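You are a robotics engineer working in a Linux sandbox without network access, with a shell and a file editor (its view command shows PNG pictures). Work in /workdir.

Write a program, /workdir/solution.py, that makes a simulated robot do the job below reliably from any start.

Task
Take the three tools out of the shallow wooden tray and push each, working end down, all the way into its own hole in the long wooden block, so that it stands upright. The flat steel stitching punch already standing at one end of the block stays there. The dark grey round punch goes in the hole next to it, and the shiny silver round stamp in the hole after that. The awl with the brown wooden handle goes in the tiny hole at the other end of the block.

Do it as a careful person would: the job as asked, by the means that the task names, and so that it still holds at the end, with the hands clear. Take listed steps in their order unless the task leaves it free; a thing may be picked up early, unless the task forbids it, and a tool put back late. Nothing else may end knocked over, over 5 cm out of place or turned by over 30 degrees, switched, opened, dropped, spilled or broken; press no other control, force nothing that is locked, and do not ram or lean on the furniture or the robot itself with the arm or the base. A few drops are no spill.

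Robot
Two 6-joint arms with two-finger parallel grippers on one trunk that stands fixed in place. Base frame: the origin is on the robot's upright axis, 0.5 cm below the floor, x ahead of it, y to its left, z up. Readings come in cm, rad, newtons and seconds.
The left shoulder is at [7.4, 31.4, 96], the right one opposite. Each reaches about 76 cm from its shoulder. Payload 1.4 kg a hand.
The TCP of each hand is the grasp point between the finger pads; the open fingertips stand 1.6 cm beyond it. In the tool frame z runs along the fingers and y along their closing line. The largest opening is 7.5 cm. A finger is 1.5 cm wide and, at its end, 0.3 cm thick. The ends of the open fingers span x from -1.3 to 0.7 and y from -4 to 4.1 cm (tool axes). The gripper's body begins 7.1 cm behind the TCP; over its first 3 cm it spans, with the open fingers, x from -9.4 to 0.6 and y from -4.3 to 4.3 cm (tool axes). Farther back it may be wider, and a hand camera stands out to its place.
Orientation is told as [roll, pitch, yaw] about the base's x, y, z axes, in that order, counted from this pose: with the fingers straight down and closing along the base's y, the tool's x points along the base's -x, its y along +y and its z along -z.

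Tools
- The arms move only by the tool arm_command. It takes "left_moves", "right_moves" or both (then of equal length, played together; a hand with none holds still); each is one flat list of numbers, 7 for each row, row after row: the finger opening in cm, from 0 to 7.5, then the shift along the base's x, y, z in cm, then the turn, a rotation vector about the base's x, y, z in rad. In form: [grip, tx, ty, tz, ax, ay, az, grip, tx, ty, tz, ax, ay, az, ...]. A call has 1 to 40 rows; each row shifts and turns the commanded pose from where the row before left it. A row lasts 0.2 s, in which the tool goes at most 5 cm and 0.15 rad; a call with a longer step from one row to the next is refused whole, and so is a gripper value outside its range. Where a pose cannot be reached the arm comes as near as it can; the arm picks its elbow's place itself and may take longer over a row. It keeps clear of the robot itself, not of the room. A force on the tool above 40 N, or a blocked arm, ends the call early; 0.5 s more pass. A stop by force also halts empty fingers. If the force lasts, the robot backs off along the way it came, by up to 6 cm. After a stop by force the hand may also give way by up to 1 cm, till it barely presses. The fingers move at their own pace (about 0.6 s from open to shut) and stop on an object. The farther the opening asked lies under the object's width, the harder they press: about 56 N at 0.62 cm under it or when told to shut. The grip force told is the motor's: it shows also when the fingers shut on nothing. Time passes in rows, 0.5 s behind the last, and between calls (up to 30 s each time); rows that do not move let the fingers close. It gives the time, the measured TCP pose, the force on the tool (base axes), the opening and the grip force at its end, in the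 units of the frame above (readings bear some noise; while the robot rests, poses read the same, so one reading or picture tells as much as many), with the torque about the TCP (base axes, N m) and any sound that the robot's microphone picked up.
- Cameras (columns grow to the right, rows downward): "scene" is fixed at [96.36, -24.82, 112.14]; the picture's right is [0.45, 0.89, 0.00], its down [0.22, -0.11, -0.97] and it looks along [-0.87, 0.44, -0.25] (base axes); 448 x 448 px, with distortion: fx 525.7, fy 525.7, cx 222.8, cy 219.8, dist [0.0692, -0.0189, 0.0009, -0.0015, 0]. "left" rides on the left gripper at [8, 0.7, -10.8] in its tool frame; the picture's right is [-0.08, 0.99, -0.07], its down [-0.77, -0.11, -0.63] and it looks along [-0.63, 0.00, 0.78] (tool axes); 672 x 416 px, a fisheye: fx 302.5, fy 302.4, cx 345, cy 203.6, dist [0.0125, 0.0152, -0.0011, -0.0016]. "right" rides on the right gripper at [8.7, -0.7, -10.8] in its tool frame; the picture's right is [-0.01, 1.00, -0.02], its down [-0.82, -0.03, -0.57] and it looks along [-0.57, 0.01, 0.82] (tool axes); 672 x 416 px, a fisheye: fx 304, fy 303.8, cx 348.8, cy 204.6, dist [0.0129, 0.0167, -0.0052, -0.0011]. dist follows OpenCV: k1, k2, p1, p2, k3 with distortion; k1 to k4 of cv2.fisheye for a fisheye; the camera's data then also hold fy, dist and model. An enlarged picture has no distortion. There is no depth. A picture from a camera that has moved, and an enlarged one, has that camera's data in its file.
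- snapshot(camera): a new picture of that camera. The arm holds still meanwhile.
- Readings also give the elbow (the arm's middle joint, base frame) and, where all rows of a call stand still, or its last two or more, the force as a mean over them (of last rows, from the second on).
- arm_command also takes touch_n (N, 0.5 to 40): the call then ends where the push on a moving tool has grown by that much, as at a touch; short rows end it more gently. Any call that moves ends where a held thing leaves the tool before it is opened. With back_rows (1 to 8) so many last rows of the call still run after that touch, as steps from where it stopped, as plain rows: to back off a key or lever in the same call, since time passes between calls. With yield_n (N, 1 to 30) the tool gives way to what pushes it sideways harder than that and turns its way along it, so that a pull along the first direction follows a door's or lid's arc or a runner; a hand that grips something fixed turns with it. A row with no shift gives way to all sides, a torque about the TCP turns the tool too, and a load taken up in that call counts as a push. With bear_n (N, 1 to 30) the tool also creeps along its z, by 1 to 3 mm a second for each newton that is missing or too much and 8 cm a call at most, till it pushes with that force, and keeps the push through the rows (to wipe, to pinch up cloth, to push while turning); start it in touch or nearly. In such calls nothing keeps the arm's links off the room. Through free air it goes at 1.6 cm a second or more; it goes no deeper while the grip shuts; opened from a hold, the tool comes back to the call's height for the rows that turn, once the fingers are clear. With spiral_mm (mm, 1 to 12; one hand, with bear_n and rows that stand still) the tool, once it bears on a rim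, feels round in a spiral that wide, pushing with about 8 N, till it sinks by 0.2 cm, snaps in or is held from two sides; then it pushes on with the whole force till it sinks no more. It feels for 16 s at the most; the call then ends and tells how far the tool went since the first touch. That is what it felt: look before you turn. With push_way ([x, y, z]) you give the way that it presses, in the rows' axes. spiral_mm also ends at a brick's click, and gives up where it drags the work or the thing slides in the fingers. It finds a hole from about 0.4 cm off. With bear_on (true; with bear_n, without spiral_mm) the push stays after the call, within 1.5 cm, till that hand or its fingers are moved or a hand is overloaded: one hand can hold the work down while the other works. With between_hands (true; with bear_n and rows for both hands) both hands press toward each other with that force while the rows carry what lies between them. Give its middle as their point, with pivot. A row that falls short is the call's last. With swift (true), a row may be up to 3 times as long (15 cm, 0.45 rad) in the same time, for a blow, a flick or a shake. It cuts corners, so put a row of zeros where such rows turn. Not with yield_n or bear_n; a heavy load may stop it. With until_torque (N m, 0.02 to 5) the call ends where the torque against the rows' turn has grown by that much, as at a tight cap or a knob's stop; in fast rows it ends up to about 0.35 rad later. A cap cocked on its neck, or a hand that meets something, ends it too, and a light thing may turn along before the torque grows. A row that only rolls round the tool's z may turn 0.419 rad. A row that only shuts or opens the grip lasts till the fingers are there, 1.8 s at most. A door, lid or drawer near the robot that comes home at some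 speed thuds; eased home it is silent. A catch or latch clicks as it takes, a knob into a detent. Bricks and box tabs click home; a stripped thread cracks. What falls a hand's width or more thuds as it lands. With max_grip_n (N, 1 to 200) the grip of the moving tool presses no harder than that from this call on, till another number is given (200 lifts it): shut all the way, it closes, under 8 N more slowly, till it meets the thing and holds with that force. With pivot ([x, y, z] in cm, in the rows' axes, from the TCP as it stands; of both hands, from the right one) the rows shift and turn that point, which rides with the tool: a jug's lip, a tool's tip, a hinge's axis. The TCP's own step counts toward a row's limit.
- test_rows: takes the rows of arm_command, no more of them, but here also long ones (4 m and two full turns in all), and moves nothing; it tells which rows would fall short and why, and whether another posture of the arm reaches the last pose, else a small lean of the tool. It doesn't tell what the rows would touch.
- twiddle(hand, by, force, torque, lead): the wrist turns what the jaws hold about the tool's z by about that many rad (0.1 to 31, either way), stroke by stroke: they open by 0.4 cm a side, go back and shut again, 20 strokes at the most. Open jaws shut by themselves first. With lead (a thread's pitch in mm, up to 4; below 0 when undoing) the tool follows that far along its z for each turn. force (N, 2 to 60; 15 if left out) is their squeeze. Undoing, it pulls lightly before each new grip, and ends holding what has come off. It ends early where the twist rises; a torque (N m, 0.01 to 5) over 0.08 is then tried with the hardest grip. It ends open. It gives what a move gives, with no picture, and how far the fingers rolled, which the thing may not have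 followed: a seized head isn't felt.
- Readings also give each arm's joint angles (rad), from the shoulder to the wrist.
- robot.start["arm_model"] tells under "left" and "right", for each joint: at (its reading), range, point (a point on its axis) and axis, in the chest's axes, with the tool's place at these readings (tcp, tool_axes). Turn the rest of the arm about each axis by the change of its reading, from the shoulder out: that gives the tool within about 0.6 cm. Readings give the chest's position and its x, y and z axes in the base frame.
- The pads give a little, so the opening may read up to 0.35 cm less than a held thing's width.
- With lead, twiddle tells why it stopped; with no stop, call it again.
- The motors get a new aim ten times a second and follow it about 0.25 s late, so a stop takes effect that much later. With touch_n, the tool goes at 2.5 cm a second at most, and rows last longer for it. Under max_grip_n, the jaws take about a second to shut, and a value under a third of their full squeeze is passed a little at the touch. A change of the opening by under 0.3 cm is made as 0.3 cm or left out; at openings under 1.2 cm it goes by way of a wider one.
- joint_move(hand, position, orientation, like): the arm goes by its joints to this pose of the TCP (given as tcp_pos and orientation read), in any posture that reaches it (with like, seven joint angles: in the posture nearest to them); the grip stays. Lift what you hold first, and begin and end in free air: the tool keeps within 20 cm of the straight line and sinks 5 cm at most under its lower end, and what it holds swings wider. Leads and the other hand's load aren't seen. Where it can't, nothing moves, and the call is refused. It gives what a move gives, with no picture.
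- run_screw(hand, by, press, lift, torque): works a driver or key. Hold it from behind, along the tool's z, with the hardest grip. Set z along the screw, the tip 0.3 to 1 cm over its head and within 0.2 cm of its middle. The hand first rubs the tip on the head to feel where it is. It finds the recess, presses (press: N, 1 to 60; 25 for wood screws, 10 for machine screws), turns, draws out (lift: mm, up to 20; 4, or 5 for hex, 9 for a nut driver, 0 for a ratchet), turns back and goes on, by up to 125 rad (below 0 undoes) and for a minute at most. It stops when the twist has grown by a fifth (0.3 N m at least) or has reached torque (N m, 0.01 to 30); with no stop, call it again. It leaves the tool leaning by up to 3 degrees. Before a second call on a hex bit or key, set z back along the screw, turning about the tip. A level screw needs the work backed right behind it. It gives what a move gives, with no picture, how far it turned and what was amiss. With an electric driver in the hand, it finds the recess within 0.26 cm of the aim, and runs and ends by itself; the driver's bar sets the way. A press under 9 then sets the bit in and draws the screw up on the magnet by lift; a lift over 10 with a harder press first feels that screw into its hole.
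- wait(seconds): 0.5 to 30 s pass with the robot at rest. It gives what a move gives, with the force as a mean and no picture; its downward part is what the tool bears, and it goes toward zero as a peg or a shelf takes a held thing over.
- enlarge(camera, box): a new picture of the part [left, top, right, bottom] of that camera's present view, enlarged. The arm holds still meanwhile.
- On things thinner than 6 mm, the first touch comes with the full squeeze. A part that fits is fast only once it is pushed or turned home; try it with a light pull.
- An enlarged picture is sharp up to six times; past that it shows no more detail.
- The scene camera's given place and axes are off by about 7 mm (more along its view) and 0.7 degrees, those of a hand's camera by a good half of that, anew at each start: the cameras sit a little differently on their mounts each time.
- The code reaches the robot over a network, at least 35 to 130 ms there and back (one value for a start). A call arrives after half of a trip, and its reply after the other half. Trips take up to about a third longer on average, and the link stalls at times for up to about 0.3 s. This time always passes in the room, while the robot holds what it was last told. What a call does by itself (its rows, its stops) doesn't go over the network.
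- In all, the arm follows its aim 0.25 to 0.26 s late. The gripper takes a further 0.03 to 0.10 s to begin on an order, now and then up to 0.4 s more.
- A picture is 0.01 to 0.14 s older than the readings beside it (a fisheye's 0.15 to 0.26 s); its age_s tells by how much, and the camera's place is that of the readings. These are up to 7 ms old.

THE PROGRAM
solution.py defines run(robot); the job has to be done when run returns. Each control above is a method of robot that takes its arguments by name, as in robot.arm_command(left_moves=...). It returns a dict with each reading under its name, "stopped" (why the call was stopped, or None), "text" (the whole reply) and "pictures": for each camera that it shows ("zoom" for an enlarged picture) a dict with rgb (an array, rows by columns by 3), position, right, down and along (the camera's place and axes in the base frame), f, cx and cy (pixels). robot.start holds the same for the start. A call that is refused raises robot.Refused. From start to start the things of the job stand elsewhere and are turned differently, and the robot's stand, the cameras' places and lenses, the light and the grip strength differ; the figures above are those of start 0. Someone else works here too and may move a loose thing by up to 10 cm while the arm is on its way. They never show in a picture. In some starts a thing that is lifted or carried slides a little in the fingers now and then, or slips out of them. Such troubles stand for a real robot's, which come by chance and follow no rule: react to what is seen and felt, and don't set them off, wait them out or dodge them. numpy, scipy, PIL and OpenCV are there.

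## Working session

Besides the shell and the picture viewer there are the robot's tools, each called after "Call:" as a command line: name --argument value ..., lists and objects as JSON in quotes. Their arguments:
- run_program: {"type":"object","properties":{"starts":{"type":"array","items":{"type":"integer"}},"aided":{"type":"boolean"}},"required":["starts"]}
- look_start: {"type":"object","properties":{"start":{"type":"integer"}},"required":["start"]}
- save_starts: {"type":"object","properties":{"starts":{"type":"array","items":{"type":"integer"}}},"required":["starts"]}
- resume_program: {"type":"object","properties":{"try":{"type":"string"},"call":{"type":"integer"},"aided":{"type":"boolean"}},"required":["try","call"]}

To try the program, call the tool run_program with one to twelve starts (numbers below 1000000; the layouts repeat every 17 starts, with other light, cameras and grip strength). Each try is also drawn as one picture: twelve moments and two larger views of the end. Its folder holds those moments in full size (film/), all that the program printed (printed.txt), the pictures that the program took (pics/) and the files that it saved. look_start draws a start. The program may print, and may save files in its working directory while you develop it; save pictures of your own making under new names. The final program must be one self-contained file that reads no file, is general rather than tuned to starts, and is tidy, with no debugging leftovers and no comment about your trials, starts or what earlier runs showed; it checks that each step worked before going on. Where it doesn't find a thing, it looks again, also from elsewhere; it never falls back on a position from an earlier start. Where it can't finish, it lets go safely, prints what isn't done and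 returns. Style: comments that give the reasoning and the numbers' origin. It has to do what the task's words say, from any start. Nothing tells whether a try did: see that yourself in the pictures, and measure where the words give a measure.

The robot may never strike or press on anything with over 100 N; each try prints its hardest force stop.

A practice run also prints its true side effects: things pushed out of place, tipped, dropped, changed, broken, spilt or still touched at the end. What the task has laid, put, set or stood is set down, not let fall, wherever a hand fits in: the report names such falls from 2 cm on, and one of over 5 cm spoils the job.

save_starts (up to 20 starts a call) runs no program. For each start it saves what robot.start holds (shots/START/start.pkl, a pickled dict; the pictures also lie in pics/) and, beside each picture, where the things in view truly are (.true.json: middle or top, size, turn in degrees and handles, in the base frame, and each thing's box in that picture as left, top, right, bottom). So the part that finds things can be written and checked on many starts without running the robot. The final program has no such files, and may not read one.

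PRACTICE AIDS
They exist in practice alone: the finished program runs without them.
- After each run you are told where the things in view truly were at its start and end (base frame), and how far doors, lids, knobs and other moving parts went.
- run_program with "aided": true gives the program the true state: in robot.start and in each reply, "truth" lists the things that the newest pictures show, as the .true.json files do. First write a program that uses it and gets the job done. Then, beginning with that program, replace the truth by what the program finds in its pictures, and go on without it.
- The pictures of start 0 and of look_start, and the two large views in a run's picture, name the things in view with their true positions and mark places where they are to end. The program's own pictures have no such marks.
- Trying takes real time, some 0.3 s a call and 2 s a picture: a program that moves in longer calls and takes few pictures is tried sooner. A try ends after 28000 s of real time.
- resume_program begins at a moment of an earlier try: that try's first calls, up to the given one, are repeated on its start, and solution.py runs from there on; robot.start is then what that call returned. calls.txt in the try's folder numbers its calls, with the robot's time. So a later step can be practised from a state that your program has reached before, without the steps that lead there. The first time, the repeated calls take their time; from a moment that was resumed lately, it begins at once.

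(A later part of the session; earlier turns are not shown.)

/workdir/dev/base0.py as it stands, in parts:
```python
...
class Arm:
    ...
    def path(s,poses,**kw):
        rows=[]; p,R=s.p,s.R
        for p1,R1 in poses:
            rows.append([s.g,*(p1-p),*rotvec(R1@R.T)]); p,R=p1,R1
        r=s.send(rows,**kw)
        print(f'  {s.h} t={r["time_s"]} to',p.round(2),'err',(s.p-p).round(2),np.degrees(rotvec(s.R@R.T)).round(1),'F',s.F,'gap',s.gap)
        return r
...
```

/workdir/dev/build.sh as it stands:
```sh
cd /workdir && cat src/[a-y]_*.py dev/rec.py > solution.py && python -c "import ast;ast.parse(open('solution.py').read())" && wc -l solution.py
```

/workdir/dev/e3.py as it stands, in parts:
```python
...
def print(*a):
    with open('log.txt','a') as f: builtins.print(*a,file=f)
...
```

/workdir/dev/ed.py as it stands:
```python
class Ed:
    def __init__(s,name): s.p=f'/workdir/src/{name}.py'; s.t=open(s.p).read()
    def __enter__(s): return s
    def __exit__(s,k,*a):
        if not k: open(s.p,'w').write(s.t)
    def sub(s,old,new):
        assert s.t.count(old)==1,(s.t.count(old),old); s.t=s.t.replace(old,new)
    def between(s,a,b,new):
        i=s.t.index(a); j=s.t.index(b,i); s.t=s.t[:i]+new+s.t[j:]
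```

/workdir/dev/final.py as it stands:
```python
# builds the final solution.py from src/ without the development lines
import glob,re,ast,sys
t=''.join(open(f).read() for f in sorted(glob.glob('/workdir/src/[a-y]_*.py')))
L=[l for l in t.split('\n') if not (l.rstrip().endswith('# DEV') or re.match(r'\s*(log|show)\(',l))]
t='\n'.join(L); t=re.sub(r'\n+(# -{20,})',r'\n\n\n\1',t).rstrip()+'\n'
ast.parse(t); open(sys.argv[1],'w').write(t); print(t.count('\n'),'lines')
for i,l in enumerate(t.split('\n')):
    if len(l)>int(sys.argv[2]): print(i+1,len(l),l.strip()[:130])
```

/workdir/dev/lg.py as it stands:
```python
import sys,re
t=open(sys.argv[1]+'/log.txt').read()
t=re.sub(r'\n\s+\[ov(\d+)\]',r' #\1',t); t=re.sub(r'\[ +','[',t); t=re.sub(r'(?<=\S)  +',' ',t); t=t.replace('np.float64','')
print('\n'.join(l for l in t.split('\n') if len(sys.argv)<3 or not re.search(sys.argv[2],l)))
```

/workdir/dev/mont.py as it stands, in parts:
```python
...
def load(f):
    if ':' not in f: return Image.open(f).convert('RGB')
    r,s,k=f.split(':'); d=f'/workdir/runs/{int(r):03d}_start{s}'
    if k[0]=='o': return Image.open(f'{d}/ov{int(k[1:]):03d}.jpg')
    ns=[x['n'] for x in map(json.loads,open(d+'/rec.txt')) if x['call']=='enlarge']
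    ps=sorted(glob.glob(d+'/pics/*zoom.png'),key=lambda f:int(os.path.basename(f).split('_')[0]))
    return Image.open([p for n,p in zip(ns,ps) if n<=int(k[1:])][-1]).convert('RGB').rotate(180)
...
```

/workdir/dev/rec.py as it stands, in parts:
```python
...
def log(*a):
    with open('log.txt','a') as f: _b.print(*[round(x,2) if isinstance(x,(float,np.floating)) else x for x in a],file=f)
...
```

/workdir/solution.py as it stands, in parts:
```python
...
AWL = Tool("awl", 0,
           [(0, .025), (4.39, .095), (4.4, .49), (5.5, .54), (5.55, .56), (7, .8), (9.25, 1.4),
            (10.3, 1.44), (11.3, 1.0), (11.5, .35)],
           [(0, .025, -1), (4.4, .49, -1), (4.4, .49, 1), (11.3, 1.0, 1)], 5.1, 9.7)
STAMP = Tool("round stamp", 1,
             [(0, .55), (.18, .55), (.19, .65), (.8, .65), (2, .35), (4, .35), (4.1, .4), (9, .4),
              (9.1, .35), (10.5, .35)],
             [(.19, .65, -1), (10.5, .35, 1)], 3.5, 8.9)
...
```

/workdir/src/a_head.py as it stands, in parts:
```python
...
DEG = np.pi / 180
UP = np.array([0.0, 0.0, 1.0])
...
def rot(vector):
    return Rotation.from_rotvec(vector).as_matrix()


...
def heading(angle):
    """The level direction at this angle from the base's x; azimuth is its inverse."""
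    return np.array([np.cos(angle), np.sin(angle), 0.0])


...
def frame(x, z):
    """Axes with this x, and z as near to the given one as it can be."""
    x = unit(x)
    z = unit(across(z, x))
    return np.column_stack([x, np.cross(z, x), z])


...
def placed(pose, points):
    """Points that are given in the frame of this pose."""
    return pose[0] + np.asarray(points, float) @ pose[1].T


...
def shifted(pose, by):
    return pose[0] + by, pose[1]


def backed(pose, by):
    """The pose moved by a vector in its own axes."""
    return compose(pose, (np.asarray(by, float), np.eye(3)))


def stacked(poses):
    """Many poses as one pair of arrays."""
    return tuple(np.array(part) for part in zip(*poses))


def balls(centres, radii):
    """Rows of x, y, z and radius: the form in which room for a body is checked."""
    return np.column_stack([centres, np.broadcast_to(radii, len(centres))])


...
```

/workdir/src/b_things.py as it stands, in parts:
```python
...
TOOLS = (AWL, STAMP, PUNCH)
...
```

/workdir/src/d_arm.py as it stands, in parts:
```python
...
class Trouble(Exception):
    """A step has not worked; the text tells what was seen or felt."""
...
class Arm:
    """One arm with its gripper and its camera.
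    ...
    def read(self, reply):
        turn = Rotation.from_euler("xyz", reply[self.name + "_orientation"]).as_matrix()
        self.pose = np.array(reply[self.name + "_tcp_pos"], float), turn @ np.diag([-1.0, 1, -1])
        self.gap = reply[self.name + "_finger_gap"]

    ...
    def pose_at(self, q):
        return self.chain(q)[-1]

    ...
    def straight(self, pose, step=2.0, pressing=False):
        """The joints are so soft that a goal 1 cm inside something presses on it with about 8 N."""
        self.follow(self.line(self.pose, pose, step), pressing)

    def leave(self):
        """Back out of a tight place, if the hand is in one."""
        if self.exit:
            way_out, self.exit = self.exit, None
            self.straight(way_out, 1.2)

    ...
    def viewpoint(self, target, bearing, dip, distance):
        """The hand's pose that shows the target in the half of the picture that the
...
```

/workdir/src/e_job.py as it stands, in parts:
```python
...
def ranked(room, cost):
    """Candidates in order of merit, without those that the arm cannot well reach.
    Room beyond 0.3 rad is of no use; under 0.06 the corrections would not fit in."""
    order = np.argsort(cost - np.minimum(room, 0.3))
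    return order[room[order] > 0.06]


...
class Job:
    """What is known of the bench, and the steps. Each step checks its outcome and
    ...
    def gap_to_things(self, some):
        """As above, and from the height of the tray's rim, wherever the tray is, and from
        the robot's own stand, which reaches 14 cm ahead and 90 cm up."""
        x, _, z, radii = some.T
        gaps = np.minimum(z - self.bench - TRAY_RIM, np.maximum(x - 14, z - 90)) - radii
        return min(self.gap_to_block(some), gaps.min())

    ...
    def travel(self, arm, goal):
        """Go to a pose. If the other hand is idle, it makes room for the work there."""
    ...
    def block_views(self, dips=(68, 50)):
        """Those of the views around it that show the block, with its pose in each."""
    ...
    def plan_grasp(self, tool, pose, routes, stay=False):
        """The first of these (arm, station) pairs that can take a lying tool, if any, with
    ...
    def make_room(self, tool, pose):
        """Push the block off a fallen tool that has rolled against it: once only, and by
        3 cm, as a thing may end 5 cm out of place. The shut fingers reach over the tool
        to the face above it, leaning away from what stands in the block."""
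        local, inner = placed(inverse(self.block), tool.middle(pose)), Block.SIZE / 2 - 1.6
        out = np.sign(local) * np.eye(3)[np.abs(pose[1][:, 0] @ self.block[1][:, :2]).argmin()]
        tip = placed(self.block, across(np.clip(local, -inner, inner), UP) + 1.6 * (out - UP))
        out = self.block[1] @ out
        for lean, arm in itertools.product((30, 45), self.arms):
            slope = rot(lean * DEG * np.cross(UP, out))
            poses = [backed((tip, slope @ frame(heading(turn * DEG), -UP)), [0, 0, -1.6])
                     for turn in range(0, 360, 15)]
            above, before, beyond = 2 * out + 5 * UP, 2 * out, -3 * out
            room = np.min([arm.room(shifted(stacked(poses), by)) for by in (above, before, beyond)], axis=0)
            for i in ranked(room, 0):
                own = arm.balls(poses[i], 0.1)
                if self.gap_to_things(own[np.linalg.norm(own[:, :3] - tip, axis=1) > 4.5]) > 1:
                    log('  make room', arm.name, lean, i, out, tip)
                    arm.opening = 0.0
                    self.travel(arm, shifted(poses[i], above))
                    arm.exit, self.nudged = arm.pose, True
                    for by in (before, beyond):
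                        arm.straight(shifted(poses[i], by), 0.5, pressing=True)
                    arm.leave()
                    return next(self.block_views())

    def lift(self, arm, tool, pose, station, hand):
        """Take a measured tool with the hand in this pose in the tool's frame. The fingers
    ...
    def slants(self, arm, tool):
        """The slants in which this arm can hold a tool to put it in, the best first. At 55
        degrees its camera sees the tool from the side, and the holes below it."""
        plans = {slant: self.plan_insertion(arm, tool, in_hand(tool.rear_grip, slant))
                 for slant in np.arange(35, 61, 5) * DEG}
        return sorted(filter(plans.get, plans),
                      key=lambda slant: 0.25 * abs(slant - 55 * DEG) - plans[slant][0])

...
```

```bash
cd /workdir && sh dev/build.sh && head -12 dev/lib.py && cat > dev/t34.py <<'E'
# dry run: a tool against each face of the block; can the block be pushed, and can the tool be taken afterwards?
exec(open('/workdir/dev/lib.py').read())
from collections import Counter
class R: pass
start=pickle.load(open('/workdir/shots/0/start.pkl','rb'))
def follow(self,path,pressing=False):
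    for q in path:
        if min((q-self.LOW).min(),(self.HIGH-q).min())<-0.01: raise Trouble('limit')
    self.pose=self.pose_at(path[-1])
Arm.follow=follow
Job.block_views=lambda s: iter([1])
C=Counter()
for seed in range(int(sys.argv[1])):
    rng=np.random.default_rng(seed); r=R(); r.start=start
    blk=np.array([rng.uniform(42,55),rng.uniform(-22,8),84]); by=rng.uniform(65,118)*DEG
    job=Job(r); job.block=(blk,frame(heading(by),UP)); job.bench=80
    k=rng.integers(3); tool=TOOLS[k]; job.standing=set(TOOLS[:k])
    for a in job.arms: a.pose=a.viewpoint(np.array([45,1.2*a.base[1],job.bench]),0,52*DEG,39)
    rr=tool.radii.max()*.9; face=['end','front','back'][rng.integers(3)]
    mid,ax,out={'end':([10+rr,rng.uniform(-3,3),rr-4],1,[1,0,0]),'front':([rng.uniform(-8,9),2.75+rr,rr-4],0,[0,1,0]),'back':([rng.uniform(-8,9),-2.75-rr,rr-4],0,[0,-1,0])}[face]
    ax=job.block[1][:,ax]*rng.choice([-1,1]); pose=placed(job.block,mid)-tool.length/2*ax,frame(ax,UP)
    placers=[arm for arm in (job.right,job.left) if job.slants(arm,tool)]
    routes=[(arm.other,tool.front_grip) for arm in placers]+[(arm,tool.rear_grip) for arm in placers]
    before=bool(job.plan_grasp(tool,pose,routes))
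    try: job.make_room(tool,pose); res=job.nudged
    except Trouble as e: res=str(e)
    b0=job.block; need=None
    for d in (1,1.5,2,2.5,3,3.5,4):
        job.block=backed(b0,-d*np.array(out))
        if job.plan_grasp(tool,pose,routes): need=d; break
    C[face,before,res,need]+=1
for k in sorted(C,key=str): print(k,C[k])
E
python dev/t34.py 150 2>&1 | grep -v '^ ' | tail -30
```

```text
1713 solution.py
import json,glob,sys,time,pickle,os
from PIL import Image
exec(''.join(open(f).read() for f in sorted(glob.glob('/workdir/src/[a-y]_*.py'))))
def log(*a): pass
def pic(f):
    d=json.load(open(f.replace('.png','.json'))); d['rgb']=np.array(Image.open(f).convert('RGB')); return d
def truth(s):
    th={}
    for c in ['scene','left','right']:
        for t in json.load(open(f'/workdir/shots/{s%17}/pics/000_{c}.true.json'))['things']: th.setdefault(t['name'],t)
    return th
TN={'awl':'scratch awl','round stamp':'star stamp','round punch':'round hole punch'}
('back', False, False, 1) 1
('back', False, False, 1.5) 6
('back', False, False, 2) 16
('back', False, False, 2.5) 9
('back', False, False, 3) 5
('back', False, False, 3.5) 6
('back', True, False, 1) 3
('end', False, False, 1) 4
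('end', False, False, 1.5) 3
('end', False, False, 2) 4
('end', False, True, 1) 10
('end', False, True, 1.5) 5
('end', False, True, 2) 2
('end', True, False, 1) 8
('end', True, True, 1) 17
('front', False, True, 1) 9
('front', False, True, 1.5) 21
('front', False, True, 2) 20
('front', True, True, 1) 1
```

```bash
cd /workdir && sed -i 's/for lean, arm in itertools.product((30, 45), self.arms):/for lean, arm in itertools.product((30, 15, 0, -10), self.arms):/' src/e_job.py && python dev/t34.py 150 2>&1 | grep -v '^ ' | tail -30
```

```text
('back', False, 'the left arm has no clear way', 2.5) 1
('back', False, 'the right arm has no clear way', 1.5) 1
('back', False, 'the right arm has no clear way', 2) 1
('back', False, False, 1) 1
('back', False, False, 1.5) 1
('back', False, False, 2) 12
('back', False, False, 2.5) 8
('back', False, False, 3) 5
('back', False, False, 3.5) 6
('back', False, True, 1.5) 4
('back', False, True, 2) 3
('back', True, False, 1) 3
('end', False, False, 1) 4
('end', False, False, 1.5) 3
('end', False, False, 2) 3
('end', False, True, 1) 10
('end', False, True, 1.5) 5
('end', False, True, 2) 3
('end', True, False, 1) 4
('end', True, True, 1) 21
('front', False, False, 1.5) 2
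('front', False, True, 1) 9
('front', False, True, 1.5) 19
('front', False, True, 2) 20
('front', True, False, 1) 1
```

```bash
cd /workdir && python - <<'E'
exec(open('dev/ed.py').read())
with Ed('e_job') as e:
    e.between('''        for lean, arm in itertools.product((30, 15, 0, -10)''','''    def lift(self''','''        above, before, beyond = 2 * out + 5 * UP, 2 * out, -3 * out
        slopes = [rot(lean * DEG * np.cross(UP, out) + aside * DEG * out)
                  for lean in (30, 15, 5) for aside in (0, -20, 20)]
        poses = [backed((tip, slope @ frame(heading(turn * DEG), -UP)), [0, 0, -1.6])
                 for slope in slopes for turn in range(0, 360, 15)]
        for arm in self.arms:
            room = np.min([arm.room(shifted(stacked(poses), by)) for by in (above, before, beyond)], axis=0)
            for i in ranked(room, 0):
                own = arm.balls(shifted(poses[i], 0.5 * out), 0.1)      # where the fingertips first touch
                if self.gap_to_things(own[np.linalg.norm(own[:, :3] - tip, axis=1) > 4.5]) > 1:
                    log('  make room', arm.name, i, out, tip)
                    arm.opening = 0.0
                    self.travel(arm, shifted(poses[i], above))
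                    arm.exit, self.nudged = arm.pose, True
                    for by in (before, beyond):
                        arm.straight(shifted(poses[i], by), 0.5, pressing=True)
                    arm.leave()
                    return next(self.block_views())

''')
E
python dev/t34.py 150 2>&1 | grep -v '^ ' | tail -30
```

```text
('back', False, 'the right arm has no clear way', 2) 1
('back', False, False, 1) 1
('back', False, False, 1.5) 2
('back', False, False, 2) 11
('back', False, False, 2.5) 9
('back', False, False, 3) 5
('back', False, False, 3.5) 6
('back', False, True, 1.5) 4
('back', False, True, 2) 4
('back', True, False, 1) 3
('end', False, False, 2) 1
('end', False, True, 1) 14
('end', False, True, 1.5) 8
('end', False, True, 2) 5
('end', True, False, 1) 1
('end', True, True, 1) 24
('front', False, True, 1) 9
('front', False, True, 1.5) 21
('front', False, True, 2) 20
('front', True, True, 1) 1
```

```bash
cd /workdir && sh dev/build.sh && cat > dev/resume.py <<'E'

# experiment only: go on from a state in which the awl and the stamp stand
_run=run
def run(robot):
    for c in ('left','right'):
        robot.start.setdefault('pictures',{}); robot.start['pictures'][c]=robot.snapshot(camera=c)['pictures'][c]
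    _init=Job.__init__
    def init(s,r):
        _init(s,r); s.standing={AWL,STAMP}; s.tray=np.array([47.,15,81])
    Job.__init__=init
    _run(robot)
E
cat dev/resume.py >> solution.py
```

```text
1714 solution.py
```

Call:
resume_program --try "024_start409" --call 235

```text
start 409: the program ran to its end; ended at 842 s after 86 calls; force stops 0; side effects: none; picture: runs/025_start409/film.png
truly, at the start (base frame, cm): round hole punch middle [43.2, 27.2, 80.4], turned -96.0 degrees; round hole punch hole top [47.8, -5.3, 80.0], turned -94.0 degrees; star stamp middle [42.5, 20.8, 80.4], turned -96.0 degrees; star stamp hole top [47.5, -10.1, 80.0], turned -94.0 degrees; scratch awl middle [43.5, 16.5, 81.1], turned 6.0 degrees; awl hole top [47.1, -14.8, 80.0], turned -94.0 degrees; stitching punch middle [48.2, -0.5, 85.5], turned -98.0 degrees; tool block middle [47.7, -7.7, 81.2], turned -94.0 degrees; finished work tray middle [43.5, 20.6, 80.6], turned -96.0 degrees; clamp screw middle [63.8, 9.1, 87.8], turned to 0.0 degrees (shut 0.0, open 720.0); opened needle packet middle [63.2, 1.4, 79.3], its own corners [[59.2, 4.3, 79.3], [60.6, -2.8, 79.3], [67.1, -1.5, 79.3], [65.7, 5.5, 79.3]], 100% lying open; punching pad middle [65.8, 45.1, 82.7], turned -87.0 degrees
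truly, at the end (base frame, cm): round hole punch middle [48.2, -7.8, 85.1], turned -56.0 degrees; round hole punch hole top [48.0, -7.9, 80.0], turned -94.0 degrees; star stamp middle [47.8, -12.6, 85.3], turned 154.0 degrees; star stamp hole top [47.7, -12.7, 80.0], turned -94.0 degrees; scratch awl middle [47.7, -17.9, 85.8], turned 28.0 degrees; awl hole top [47.4, -17.5, 80.0], turned -94.0 degrees; stitching punch middle [48.4, -3.1, 85.5], turned -98.0 degrees; finished work tray middle [43.6, 21.1, 80.6], turned -96.0 degrees; tool block middle [47.9, -10.3, 81.2], turned -94.0 degrees; waxed thread middle [62.2, -30.0, 79.5]; leather offcut middle [61.3, 23.9, 79.4], turned 12.0 degrees; thread burner middle [63.3, -42.5, 80.1], turned -105.0 degrees; clamp jaw middle [63.4, 16.9, 87.9], slid to 0.0 (shut 0.0, open 0.8); punching pad middle [65.8, 45.1, 82.7], turned -87.0 degrees; granite slab middle [65.8, 45.1, 80.8], turned -84.0 degrees; spare harness needle middle [56.0, -11.8, 79.3], turned -111.0 degrees
truly, parts that move: clamp screw turns from 0 (shut) to 720 (open) degrees: 0 at the start, 0 to 0 on the way, 0 at the end; clamp jaw slides from 0 (shut) to 8 (open) mm: 0 at the start, 0 to 0 on the way, 0 at the end; thread burner button slides from 0 (shut) to 2 (open) mm: -0 at the start, -0 to -0 on the way, -0 at the end; car key fob unlock button slides from 0 (shut) to 1 (open) mm: -0 at the start, -0 to -0 on the way, -0 at the end
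the round punch lay where no hand could take it
```

```bash
cd /workdir && python dev/lg.py runs/025_start409 'travel|block |steer|pad' | cut -c1-170 | head -24; python dev/final.py solution.py 110; grep -n -i "DEV\b\|log(\|show(\|truth\|open(\|start [0-9]\|trial\|imwrite" solution.py; python -m pyflakes solution.py 2>&1 | head; sed -n '/def measure(/,/def glance/p;/def pick/,/def lift/p' solution.py
```

```text
calibrate 0.72 [-0.23 -0.28 -0.42]
calibrate 0.84 [0.14 0.09 -0.13]
===== awl 630.8
===== round stamp 630.8
===== round punch 630.8
block? [48. -13. 80.] 0.97 [47.73 -7.41 83.4 ] [0.01 -0.02 1. ]
    lying round punch ((1.19), array([47.4, 2.9, 81.8])) ((1.12), array([48.6, 2.3, 80.4]))
  examine left -75 45 0.38
    lying round punch ((1.17), array([47.5, 2.3, 80.6])) ((0.97), array([47.1, 4. , 82.1]))
  posts [array([-3.1, -1.4, -1.1]), array([3. , 1.3, 1.1])] [2.5, 2.5]
measure [(1.2), (0.94)] [(2.08), (1.32)] [47.64 2.36 80.35] [0.08 0.19 0.17] [1. -0.04 0. ] [-3.36 -1.49 -1.34] [(2.64, 0.69), (2.67, 0.71)] #001 #002
  make room left 27 [0.12 0.99 0. ] [47.92 2.22 81.77]
block? [47.89 -7.84 79.37] 0.97 [47.6 -10.15 83.15] [0.01 -0.02 1. ]
TROUBLE 23 691.4 the round punch lay where no hand could take it
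    lying round punch ((1.26), array([47.5, 1.9, 80.4])) ((1.17), array([47.6, 2.2, 80.5]))
  grasp left 3.5 (1, 25) 10 0.61
  examine left -90 45 0.25
    lying round punch ((1.27), array([47.5, 2.5, 80.4])) ((1.08), array([47.7, 2.8, 80.2]))
  posts [array([3.2, 0.7, 1.2]), array([-3.2, -0.7, -1.2])] [2.5, 2.5]
measure [(1.24), (0.96)] [(2.11), (1.4)] [47.44 2.31 80.49] [-0.25 -0.06 -0.01] [1. -0.04 -0. ] [2.59 0.56 1.04] [(2.28, 0.45), (2.12, 0.44)] #003 #004
  grasp left 3.5 (1, 25) 5 0.58
  posts [array([0.9, -3.4, -2. ]), array([1.1, 3.6, -1.5])] [2.5, 2.5]
measure [(1.13)] [(2.03)] [48.05 2.28 79.94] [-0.32 0.05 0.75] [1. -0.04 0.02] [0.04 -0.98 0.09] [(2.22, 0.59), (2.12, 0.51)] #005 #006
  grasp left 3.5 (1, 25) 5 0.57
1637 lines
350:        own, beside = (np.log(colours) for colours in self.cuts(tool, pose, stations))
python3.13: No module named pyflakes
    def measure(self, arm, tool, guesses, post, reach, known=True):
        """Locate a tool near the best of some guesses, from two views 7 cm apart across
        it: on either side of `post` if there is room. The hand does not turn between
        them, and comes to both from the same side, for the joints have half a
        centimetre of play. Tells the merit and the pose. Unless the tool is `known`
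        to be there, its colours have to be right too."""
        held, fixed = bool(arm.other.tool), arm.other.balls()

        def ease(pose):
            """The room around a pose in cm, up to what is enough; a link is 25 cm long."""
            own = arm.balls(pose)
            to_other = gap_between(own, fixed) - 2 if held else np.inf
            return min(2.5, 25 * arm.room(pose), self.gap_to_things(own), to_other)

        away = unit(compose(post, arm.mount)[0] - tool.middle(guesses[0]))
        aside = unit(np.cross(away, guesses[0][1][:, 0]))
        offsets = sorted(itertools.product((0, 1, 2, 3.5, 5), (0, 2, 4)), key=sum)
        # The whole way is checked, or an open finger could sweep through a standing tool.
        rows = [[shifted(post, side * (middle + y) * aside + back * away) for y in np.linspace(4.7, -3.5, 8)]
                for middle, back in offsets for side in (-1, 1)]
        run_up, *way = max(rows, key=lambda row: min(map(ease, row)))
        arm.opening, sights = 7.5, []
        self.travel(arm, run_up)
        for place in (way[0], way[-1]):
            arm.straight(place)
            sights.append((arm.look(tool.ends(guesses[0]), max(reach, 2.5)), SAME, None))
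        found = []
        for index, guess in enumerate(guesses):
            # In the tray its size is trusted less, since the wall may hide an end.
            score, pose = survey(tool, guess, sights, reach, 1.1 if held else 0.6)
            fits = [(view, tool, match(tool, pose, view, None, 1.2, 0)) for view, _, _ in sights]
            # A held tool has been examined before, and a finger may hide its working end.
            rank = score + np.mean([pointing(*one) for one in fits]) - 0.2 * held * index
            found.append((rank, score, pose, fits))
        _, score, pose, fits = max(found, key=first)
        if score < 0.5 or not (known or any(looks_like(*one) for one in fits)):
            raise Trouble(f"the {tool.name} is not where it was expected")
        return score, pose

    def glance(self, arm, tool, pose):
    def pick(self, tool):
        """Lift a tool so that it gets to a hand that reaches its hole: by one hand-over
        if it can be, else by two."""
        placers = [arm for arm in (self.right, self.left) if self.slants(arm, tool)]
        if not placers:
            raise Hopeless(f"the hole for the {tool.name} is out of reach")
        routes = [(arm.other, tool.front_grip) for arm in placers]
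        routes += [(arm, tool.rear_grip) for arm in placers]
        pose = self.search_tool(tool)
        # Best examined by the hand that will take it, as far as a rough pose tells which that is.
        arm, *_ = self.plan_grasp(tool, pose, routes) or routes[0]
        pose = self.examine(arm, tool, pose)
        self.hint = tool.middle(pose)
        self.tray = self.hint if self.tray is None else self.tray
        plan = self.plan_grasp(tool, pose, routes)
        if plan:
            # The readings' errors change with the posture, so measure again in that of the grasp.
            # Its colours may never show well from there, so they count only in the first tries.
            arm, station, grasp = plan
            pose = self.measure(arm, tool, [pose], backed(grasp, [0, 0, -6]), 2.5, self.setbacks > 2)[1]
            plan = self.plan_grasp(tool, pose, [(arm, station)], stay=True)
        if plan:
            return self.lift(arm, tool, pose, station, compose(inverse(pose), plan[2]))
        if self.gap_to_block(tool.balls(pose)) < 2 and not self.nudged:
            self.make_room(tool, pose)
        raise Trouble(f"the {tool.name} lay where no hand could take it")

    def make_room(self, tool, pose):
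        """Push the block off a fallen tool that has rolled against it: once only, and by
        3 cm, as a thing may end 5 cm out of place. The shut fingers reach over the tool
        to the face above it, leaning away from what stands in the block."""
        local, inner = placed(inverse(self.block), tool.middle(pose)), Block.SIZE / 2 - 1.6
        out = np.sign(local) * np.eye(3)[np.abs(pose[1][:, 0] @ self.block[1][:, :2]).argmin()]
        tip = placed(self.block, across(np.clip(local, -inner, inner), UP) + 1.6 * (out - UP))
        out = self.block[1] @ out
        above, before, beyond = 2 * out + 5 * UP, 2 * out, -3 * out
        slopes = [rot(lean * DEG * np.cross(UP, out) + aside * DEG * out)
                  for lean in (30, 15, 5) for aside in (0, -20, 20)]
        poses = [backed((tip, slope @ frame(heading(turn * DEG), -UP)), [0, 0, -1.6])
                 for slope in slopes for turn in range(0, 360, 15)]
        for arm in self.arms:
            room = np.min([arm.room(shifted(stacked(poses), by)) for by in (above, before, beyond)], axis=0)
            for i in ranked(room, 0):
                own = arm.balls(shifted(poses[i], 0.5 * out), 0.1)      # where the fingertips first touch
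                if self.gap_to_things(own[np.linalg.norm(own[:, :3] - tip, axis=1) > 4.5]) > 1:
                    arm.opening = 0.0
                    self.travel(arm, shifted(poses[i], above))
                    arm.exit, self.nudged = arm.pose, True
                    for by in (before, beyond):
                        arm.straight(shifted(poses[i], by), 0.5, pressing=True)
                    arm.leave()
                    return next(self.block_views())

    def lift(self, arm, tool, pose, station, hand):
```

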